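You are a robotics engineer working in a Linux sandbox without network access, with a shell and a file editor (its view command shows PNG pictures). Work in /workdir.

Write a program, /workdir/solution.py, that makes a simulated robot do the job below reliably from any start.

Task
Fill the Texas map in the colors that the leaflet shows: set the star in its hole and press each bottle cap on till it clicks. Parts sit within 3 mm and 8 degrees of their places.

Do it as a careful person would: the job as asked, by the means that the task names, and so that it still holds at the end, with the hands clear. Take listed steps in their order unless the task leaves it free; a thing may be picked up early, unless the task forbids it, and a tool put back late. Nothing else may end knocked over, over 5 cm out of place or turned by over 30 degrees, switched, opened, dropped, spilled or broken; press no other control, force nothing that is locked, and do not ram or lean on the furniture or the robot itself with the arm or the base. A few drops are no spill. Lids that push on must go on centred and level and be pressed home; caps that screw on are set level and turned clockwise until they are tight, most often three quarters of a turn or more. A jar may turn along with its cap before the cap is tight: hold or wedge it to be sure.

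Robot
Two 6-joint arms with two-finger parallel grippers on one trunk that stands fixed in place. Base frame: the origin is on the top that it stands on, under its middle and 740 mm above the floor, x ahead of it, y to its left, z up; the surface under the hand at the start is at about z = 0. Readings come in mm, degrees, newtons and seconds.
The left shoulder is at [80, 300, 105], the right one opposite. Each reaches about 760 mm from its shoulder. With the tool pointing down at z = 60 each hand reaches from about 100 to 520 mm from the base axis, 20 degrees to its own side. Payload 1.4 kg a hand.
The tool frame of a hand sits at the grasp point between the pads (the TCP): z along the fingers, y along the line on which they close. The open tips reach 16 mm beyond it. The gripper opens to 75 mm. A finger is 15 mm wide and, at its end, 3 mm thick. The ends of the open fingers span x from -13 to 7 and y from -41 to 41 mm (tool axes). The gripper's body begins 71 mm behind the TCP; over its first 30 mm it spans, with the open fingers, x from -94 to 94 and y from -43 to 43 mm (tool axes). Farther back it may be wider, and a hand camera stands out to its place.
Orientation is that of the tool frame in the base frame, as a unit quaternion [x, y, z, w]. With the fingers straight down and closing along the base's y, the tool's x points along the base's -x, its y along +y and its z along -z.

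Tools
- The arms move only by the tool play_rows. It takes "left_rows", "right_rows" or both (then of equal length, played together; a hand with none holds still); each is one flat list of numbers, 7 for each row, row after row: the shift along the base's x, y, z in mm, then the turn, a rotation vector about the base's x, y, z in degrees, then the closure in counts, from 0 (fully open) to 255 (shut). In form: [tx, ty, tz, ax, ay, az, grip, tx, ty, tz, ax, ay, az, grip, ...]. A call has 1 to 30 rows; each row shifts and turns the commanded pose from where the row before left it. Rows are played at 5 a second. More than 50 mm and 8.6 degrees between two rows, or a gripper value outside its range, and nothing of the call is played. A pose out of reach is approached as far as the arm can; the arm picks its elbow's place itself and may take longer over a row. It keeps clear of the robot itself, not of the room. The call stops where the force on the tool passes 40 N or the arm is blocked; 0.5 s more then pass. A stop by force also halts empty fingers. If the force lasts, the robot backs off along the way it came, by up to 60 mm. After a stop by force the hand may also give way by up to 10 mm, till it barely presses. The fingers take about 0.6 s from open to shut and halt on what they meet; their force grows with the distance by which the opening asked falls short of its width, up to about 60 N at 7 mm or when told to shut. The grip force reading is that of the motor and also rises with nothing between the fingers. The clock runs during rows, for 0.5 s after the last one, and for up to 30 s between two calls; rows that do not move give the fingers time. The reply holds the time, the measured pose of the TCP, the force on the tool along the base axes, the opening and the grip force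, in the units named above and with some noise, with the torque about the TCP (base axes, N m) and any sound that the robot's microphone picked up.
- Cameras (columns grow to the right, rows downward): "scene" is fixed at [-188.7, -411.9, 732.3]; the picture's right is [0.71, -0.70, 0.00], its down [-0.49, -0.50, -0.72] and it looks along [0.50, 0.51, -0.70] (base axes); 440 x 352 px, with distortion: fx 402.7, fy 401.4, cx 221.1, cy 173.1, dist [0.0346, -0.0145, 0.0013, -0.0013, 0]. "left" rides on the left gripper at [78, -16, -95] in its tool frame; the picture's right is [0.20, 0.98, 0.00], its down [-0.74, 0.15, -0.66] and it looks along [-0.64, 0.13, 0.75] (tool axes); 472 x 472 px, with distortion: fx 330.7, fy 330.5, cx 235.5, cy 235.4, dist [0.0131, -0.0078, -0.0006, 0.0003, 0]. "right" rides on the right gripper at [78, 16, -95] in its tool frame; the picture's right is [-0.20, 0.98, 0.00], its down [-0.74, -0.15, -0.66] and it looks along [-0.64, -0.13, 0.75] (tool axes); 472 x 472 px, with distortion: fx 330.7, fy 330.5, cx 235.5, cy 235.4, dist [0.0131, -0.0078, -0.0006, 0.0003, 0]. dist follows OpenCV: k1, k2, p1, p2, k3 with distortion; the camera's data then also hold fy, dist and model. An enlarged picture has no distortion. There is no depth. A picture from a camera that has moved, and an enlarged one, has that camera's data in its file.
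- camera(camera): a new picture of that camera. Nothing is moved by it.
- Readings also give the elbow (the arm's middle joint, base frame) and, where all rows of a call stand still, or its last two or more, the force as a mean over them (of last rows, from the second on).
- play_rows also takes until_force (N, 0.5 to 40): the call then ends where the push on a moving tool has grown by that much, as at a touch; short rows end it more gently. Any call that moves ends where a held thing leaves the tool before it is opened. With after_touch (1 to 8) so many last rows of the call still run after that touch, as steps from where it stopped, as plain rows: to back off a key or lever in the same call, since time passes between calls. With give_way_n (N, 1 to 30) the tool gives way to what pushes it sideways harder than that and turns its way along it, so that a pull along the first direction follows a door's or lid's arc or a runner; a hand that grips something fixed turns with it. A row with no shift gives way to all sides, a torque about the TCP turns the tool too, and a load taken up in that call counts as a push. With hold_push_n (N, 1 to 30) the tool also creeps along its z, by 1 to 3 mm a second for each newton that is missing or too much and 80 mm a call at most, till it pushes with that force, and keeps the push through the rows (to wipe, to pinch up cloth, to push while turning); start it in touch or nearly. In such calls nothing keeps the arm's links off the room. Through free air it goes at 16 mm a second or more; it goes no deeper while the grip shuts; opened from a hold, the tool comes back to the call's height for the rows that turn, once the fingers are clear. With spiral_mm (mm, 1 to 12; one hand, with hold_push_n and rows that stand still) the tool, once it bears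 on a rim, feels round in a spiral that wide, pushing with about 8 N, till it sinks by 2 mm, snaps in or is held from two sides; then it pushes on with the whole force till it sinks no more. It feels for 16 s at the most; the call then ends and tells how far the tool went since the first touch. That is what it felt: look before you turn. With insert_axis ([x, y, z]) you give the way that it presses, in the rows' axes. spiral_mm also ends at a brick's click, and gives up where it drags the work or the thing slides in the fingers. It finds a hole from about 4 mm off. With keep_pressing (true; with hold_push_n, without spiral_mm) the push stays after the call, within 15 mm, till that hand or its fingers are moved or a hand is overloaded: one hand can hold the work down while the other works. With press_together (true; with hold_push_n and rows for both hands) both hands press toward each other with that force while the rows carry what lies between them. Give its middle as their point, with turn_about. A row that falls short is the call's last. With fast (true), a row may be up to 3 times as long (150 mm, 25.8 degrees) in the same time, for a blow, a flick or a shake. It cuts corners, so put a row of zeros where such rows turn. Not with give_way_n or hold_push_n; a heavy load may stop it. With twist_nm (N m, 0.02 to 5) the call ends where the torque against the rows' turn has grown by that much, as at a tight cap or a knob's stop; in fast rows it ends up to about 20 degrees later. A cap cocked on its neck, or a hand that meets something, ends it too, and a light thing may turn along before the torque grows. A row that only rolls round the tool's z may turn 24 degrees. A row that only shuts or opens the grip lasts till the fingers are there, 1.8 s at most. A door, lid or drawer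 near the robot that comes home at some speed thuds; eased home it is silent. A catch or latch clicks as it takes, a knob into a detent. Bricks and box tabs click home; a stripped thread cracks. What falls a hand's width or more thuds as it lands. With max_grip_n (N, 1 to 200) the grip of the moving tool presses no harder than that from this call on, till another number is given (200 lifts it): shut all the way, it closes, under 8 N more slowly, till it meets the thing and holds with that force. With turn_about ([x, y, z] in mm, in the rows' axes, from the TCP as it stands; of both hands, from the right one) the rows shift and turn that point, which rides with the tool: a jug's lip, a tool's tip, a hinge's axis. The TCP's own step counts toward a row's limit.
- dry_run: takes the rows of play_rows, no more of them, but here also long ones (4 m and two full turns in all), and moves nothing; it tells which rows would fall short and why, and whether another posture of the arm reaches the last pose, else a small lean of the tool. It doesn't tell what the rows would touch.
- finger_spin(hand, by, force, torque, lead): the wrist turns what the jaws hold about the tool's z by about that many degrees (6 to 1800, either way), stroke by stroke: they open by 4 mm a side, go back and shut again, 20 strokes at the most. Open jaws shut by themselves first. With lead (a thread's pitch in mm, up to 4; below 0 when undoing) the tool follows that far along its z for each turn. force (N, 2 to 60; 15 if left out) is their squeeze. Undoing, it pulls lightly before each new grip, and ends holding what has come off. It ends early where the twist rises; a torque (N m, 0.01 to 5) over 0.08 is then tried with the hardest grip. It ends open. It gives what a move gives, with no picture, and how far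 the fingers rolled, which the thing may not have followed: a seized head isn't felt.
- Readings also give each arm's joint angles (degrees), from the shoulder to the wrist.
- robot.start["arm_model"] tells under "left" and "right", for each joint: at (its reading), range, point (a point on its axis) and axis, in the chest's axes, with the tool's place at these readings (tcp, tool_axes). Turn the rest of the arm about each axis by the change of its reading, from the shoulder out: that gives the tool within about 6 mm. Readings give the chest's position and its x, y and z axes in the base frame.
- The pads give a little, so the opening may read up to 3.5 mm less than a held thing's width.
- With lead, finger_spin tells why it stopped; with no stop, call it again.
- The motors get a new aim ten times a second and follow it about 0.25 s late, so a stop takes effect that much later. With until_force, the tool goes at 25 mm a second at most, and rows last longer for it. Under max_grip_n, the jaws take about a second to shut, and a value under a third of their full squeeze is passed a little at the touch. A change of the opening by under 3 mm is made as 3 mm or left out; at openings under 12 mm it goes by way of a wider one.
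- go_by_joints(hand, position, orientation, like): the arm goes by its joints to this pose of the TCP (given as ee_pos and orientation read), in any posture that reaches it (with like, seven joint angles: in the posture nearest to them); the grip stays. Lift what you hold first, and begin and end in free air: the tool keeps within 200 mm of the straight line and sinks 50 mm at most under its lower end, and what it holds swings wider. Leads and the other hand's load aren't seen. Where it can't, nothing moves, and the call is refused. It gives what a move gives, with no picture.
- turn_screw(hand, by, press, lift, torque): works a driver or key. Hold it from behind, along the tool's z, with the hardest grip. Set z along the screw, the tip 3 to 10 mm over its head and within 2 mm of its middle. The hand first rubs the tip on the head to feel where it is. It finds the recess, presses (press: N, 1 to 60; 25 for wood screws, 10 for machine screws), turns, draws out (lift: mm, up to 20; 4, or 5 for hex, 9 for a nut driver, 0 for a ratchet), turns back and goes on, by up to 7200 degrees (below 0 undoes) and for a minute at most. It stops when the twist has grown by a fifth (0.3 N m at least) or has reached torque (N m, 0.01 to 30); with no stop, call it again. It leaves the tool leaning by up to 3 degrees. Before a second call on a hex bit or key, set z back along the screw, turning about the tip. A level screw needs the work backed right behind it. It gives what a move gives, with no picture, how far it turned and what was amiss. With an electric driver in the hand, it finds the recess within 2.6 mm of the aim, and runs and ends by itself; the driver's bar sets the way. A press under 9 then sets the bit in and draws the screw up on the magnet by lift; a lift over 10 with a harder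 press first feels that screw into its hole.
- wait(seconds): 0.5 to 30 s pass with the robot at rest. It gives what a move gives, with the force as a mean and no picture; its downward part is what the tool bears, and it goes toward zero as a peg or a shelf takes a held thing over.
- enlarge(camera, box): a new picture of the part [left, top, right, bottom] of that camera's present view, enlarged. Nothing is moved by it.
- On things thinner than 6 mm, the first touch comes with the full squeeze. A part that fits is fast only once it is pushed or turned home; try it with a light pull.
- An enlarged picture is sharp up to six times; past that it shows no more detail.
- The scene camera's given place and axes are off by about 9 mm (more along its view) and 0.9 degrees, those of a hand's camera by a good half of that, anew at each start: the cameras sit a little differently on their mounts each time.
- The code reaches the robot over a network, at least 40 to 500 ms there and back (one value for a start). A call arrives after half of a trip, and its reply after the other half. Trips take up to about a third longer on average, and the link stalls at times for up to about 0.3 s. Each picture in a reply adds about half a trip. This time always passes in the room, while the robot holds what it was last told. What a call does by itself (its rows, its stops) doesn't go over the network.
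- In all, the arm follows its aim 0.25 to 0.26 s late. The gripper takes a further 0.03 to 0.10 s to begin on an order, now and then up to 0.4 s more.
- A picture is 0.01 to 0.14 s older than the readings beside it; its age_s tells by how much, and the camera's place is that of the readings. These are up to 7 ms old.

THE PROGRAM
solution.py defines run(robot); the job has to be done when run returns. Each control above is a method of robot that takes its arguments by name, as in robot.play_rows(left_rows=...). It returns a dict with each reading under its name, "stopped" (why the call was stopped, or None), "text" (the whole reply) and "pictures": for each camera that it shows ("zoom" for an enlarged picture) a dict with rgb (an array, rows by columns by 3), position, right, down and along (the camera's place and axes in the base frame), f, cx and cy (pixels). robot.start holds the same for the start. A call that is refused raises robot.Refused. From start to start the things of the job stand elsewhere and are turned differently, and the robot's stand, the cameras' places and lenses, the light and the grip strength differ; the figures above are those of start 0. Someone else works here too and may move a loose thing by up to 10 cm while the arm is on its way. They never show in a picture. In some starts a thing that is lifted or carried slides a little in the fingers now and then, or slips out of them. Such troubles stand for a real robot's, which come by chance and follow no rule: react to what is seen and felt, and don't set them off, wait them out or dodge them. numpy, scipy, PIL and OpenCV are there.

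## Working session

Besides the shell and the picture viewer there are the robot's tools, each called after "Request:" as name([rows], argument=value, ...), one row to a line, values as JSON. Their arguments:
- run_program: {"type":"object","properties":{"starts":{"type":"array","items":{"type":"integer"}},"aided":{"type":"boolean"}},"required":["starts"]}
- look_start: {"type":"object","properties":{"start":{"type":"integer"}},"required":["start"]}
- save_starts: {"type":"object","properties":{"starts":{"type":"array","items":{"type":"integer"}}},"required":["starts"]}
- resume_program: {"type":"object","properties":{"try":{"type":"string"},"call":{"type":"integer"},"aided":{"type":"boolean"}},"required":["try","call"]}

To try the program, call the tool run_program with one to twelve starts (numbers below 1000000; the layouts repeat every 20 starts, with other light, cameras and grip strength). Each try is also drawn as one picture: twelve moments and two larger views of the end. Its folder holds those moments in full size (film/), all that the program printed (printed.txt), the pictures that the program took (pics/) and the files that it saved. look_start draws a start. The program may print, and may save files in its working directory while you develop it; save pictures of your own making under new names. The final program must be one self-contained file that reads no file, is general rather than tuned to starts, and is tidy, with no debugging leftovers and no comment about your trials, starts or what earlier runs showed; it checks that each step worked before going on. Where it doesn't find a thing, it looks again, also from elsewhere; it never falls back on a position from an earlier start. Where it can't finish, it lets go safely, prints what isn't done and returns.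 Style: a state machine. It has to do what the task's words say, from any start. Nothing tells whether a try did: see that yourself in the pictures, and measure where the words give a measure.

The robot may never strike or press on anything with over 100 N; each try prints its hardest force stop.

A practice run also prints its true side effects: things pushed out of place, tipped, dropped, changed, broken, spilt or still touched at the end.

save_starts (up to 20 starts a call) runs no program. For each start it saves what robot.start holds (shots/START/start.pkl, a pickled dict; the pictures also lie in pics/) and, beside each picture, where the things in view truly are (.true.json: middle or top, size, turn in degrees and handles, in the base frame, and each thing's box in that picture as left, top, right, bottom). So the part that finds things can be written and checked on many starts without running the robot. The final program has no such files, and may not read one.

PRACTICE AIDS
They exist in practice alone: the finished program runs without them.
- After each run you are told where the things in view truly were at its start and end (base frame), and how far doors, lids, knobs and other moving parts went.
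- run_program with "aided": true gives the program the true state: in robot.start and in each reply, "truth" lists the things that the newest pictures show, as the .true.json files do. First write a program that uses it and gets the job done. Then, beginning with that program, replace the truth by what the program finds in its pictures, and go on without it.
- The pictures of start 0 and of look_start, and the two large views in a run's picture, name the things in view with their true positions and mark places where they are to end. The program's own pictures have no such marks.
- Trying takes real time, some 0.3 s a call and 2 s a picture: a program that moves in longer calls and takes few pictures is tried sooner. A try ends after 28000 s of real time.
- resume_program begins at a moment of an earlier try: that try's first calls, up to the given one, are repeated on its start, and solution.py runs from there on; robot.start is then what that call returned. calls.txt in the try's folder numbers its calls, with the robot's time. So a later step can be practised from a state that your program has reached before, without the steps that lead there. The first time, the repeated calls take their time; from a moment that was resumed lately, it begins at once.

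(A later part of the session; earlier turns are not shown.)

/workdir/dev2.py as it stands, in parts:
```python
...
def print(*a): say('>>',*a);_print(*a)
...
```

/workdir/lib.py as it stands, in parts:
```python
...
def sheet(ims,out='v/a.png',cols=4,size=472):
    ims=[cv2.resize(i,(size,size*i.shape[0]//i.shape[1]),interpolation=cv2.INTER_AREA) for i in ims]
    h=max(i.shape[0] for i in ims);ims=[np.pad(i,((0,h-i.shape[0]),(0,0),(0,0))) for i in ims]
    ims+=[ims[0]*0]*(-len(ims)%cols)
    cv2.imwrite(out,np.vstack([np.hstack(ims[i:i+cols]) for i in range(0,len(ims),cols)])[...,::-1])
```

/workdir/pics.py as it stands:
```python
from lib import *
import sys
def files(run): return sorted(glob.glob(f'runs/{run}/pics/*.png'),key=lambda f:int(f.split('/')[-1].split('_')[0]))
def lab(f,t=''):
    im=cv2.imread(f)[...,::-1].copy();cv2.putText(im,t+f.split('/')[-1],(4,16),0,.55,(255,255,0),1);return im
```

View /workdir/v/b.png

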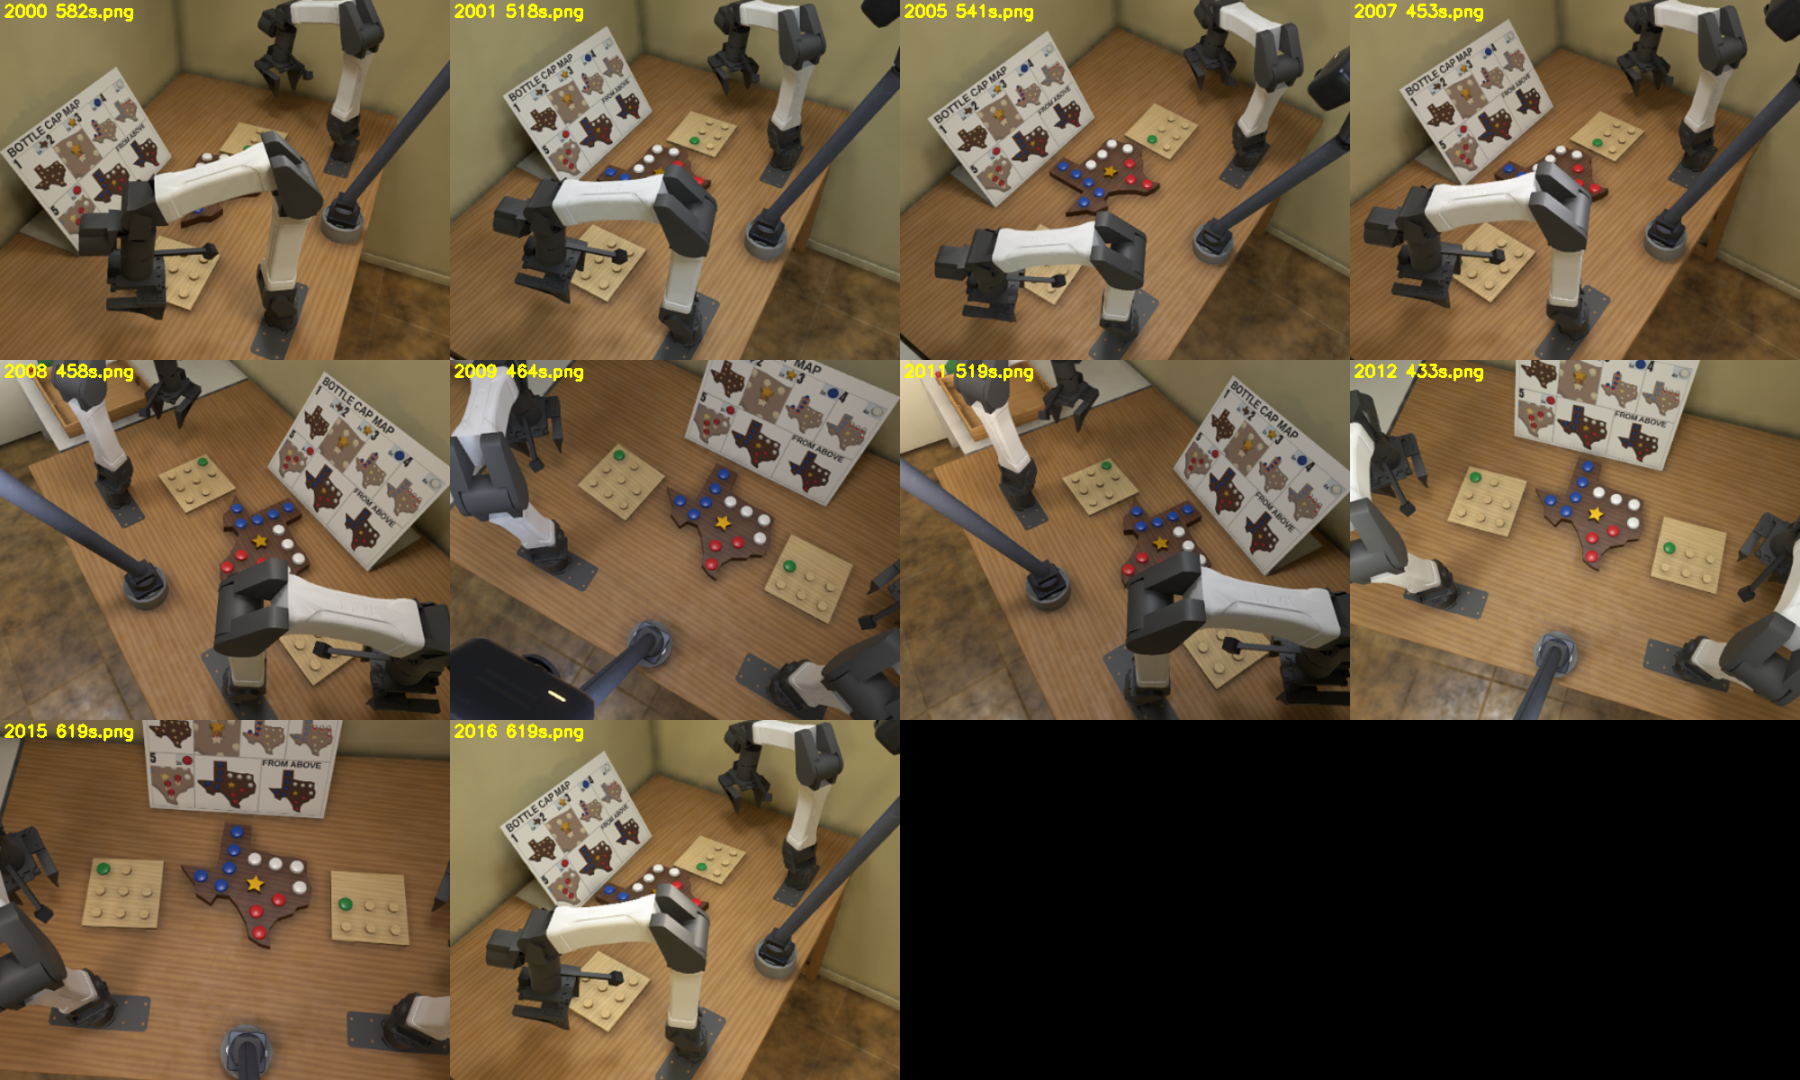

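View /workdir/v/a.png

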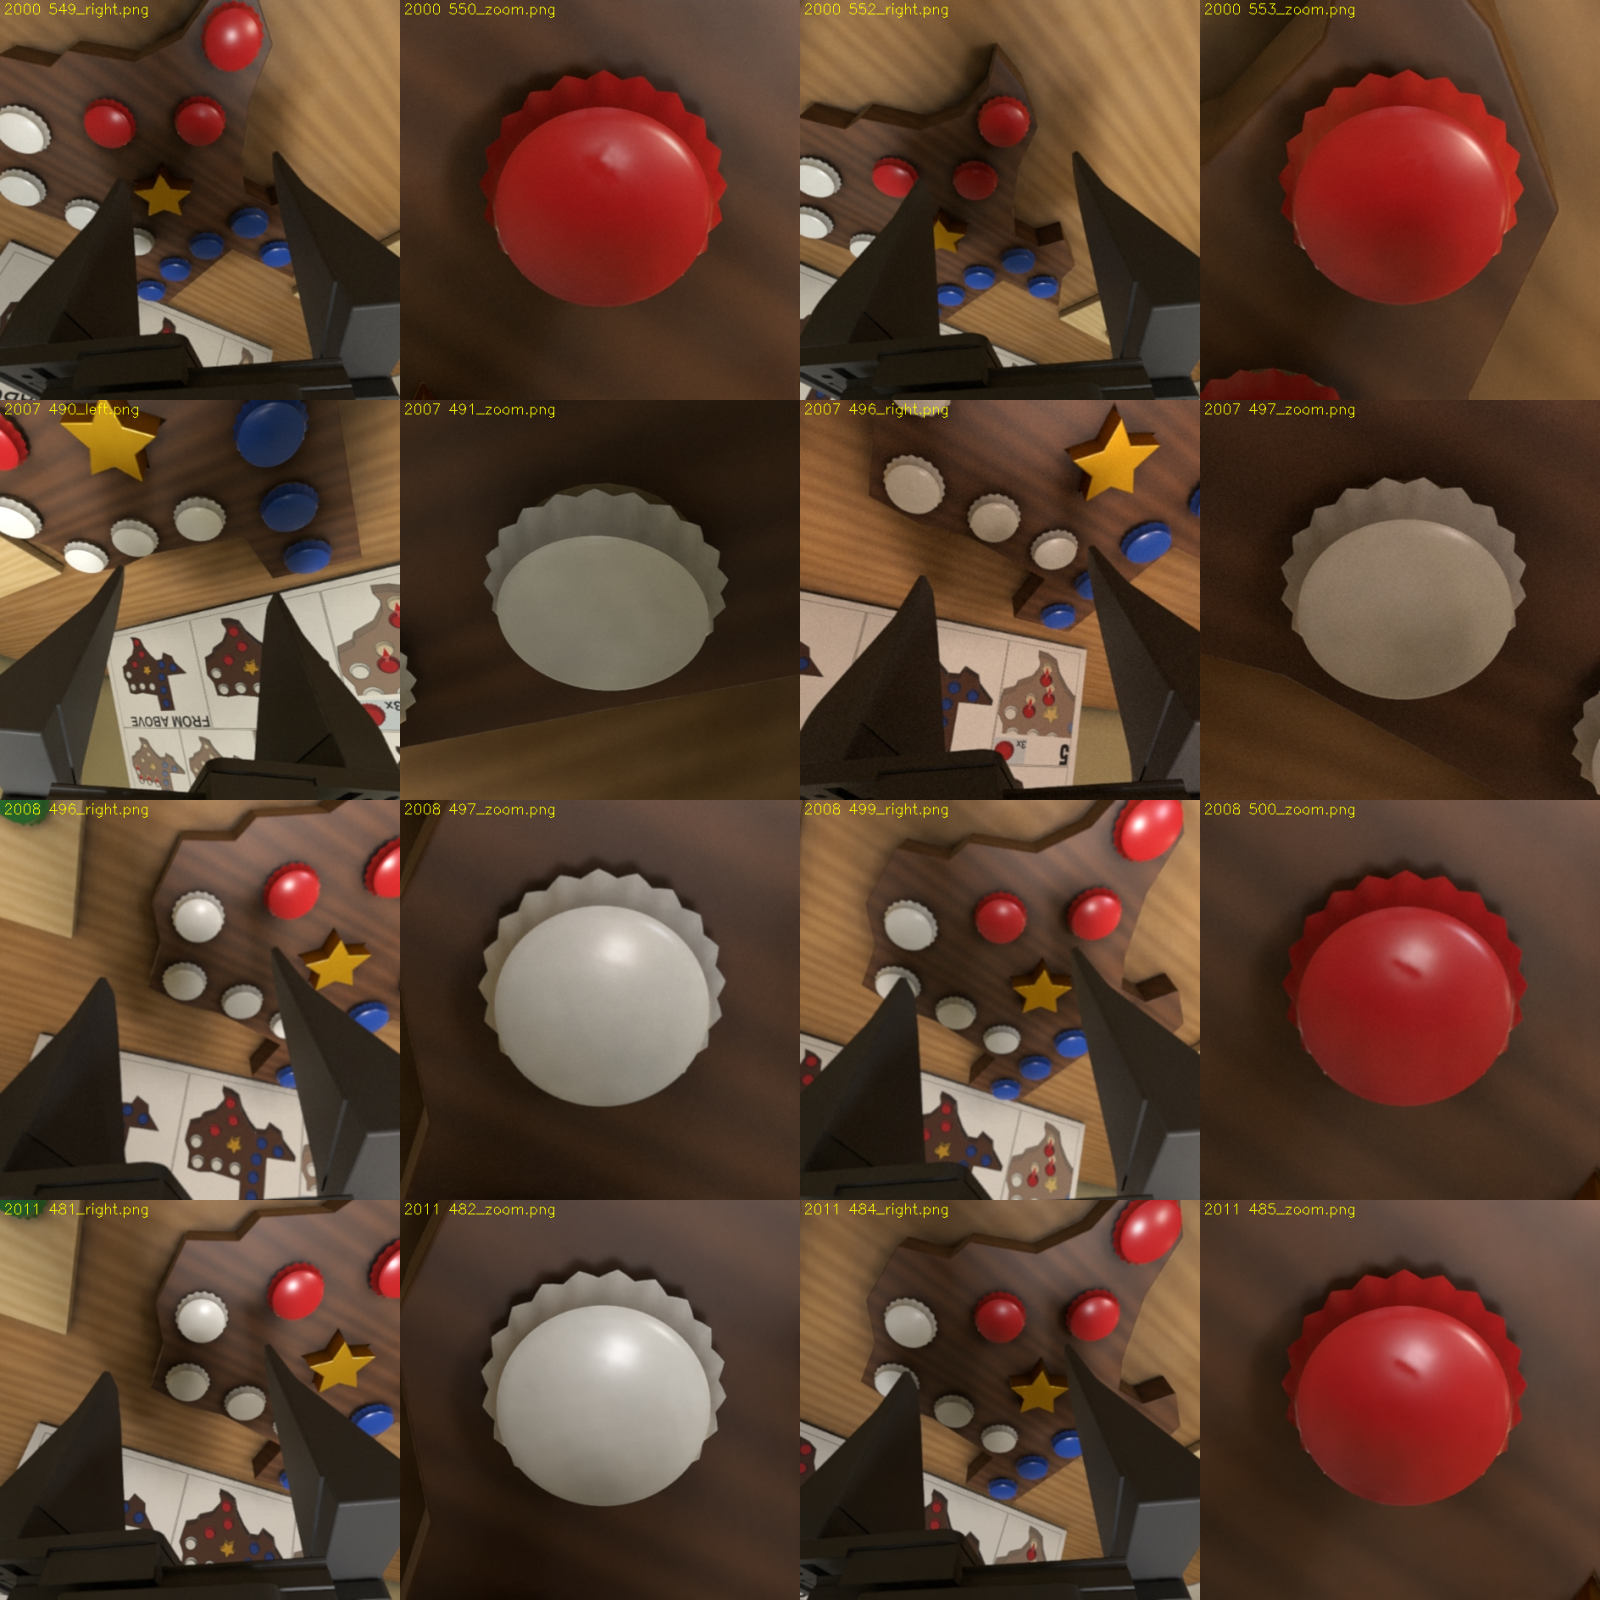

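```bash
cd /workdir && python - <<'E'
from pics import *
fs=files('032_start2007')
print([f.split('/')[-1] for f in fs[-22:]])
sheet([lab(f,'2007 ') for f in fs[-18:-6]],'v/a.png',4,400)
E
md5sum solution.py runs/032_start2016/solution.py; python -m pyflakes solution.py 2>&1 | head; grep -nE "open\(|imwrite|truth|pickle|np\.load|np\.save" solution.py | head; grep -n "click" solution.py | head -20
```

```text
['454_zoom.png', '458_left.png', '459_zoom.png', '461_left.png', '462_zoom.png', '469_left.png', '470_zoom.png', '472_scene.png', '475_left.png', '476_zoom.png', '478_left.png', '479_zoom.png', '481_left.png', '482_zoom.png', '484_left.png', '485_zoom.png', '487_left.png', '488_zoom.png', '490_left.png', '491_zoom.png', '496_right.png', '497_zoom.png']
d292f8a40121fe0a4f5f69c444c0768c  solution.py
d292f8a40121fe0a4f5f69c444c0768c  runs/032_start2016/solution.py
python3.13: No module named pyflakes
639:        self.snapped |= any(line.startswith("heard") and ("snap" in line or "click" in line)
1007:        self.clicked = set()        # the seats on which a cap was heard to click
1051:        return [seat for seat in SEATS[1:] if seat in self.filled - self.clicked]
1078:                                           or norm(off[:2]) < 14 and seat in self.clicked):
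1191:        if askew and seat not in self.clicked:
1290:            self.clicked.add(self.seat)
1490:        self.clicked.discard(seat)
1521:        """Brings a seat into view whose cap has not been heard to click."""
1550:            raise Setback("the cap did not click")
1615:            print("not done; not set:", missing, "; not heard to click:", unsure)
```

View /workdir/v/a.png

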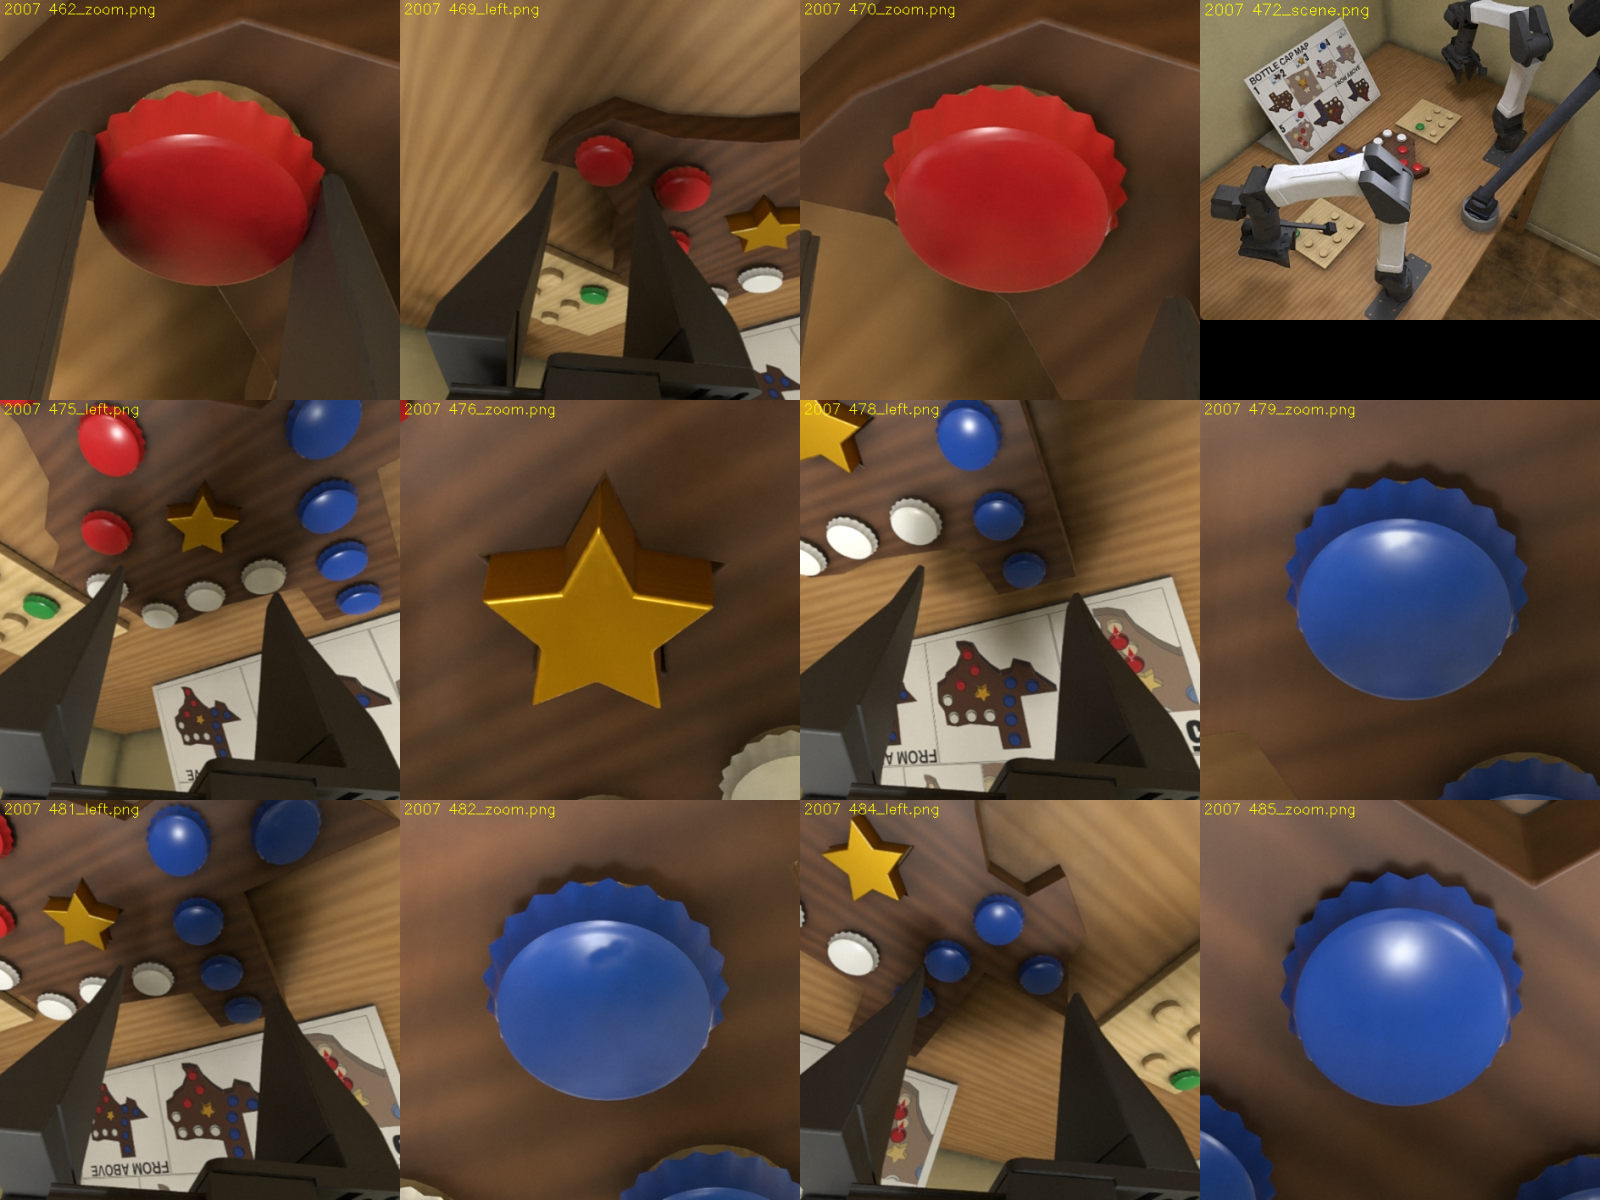

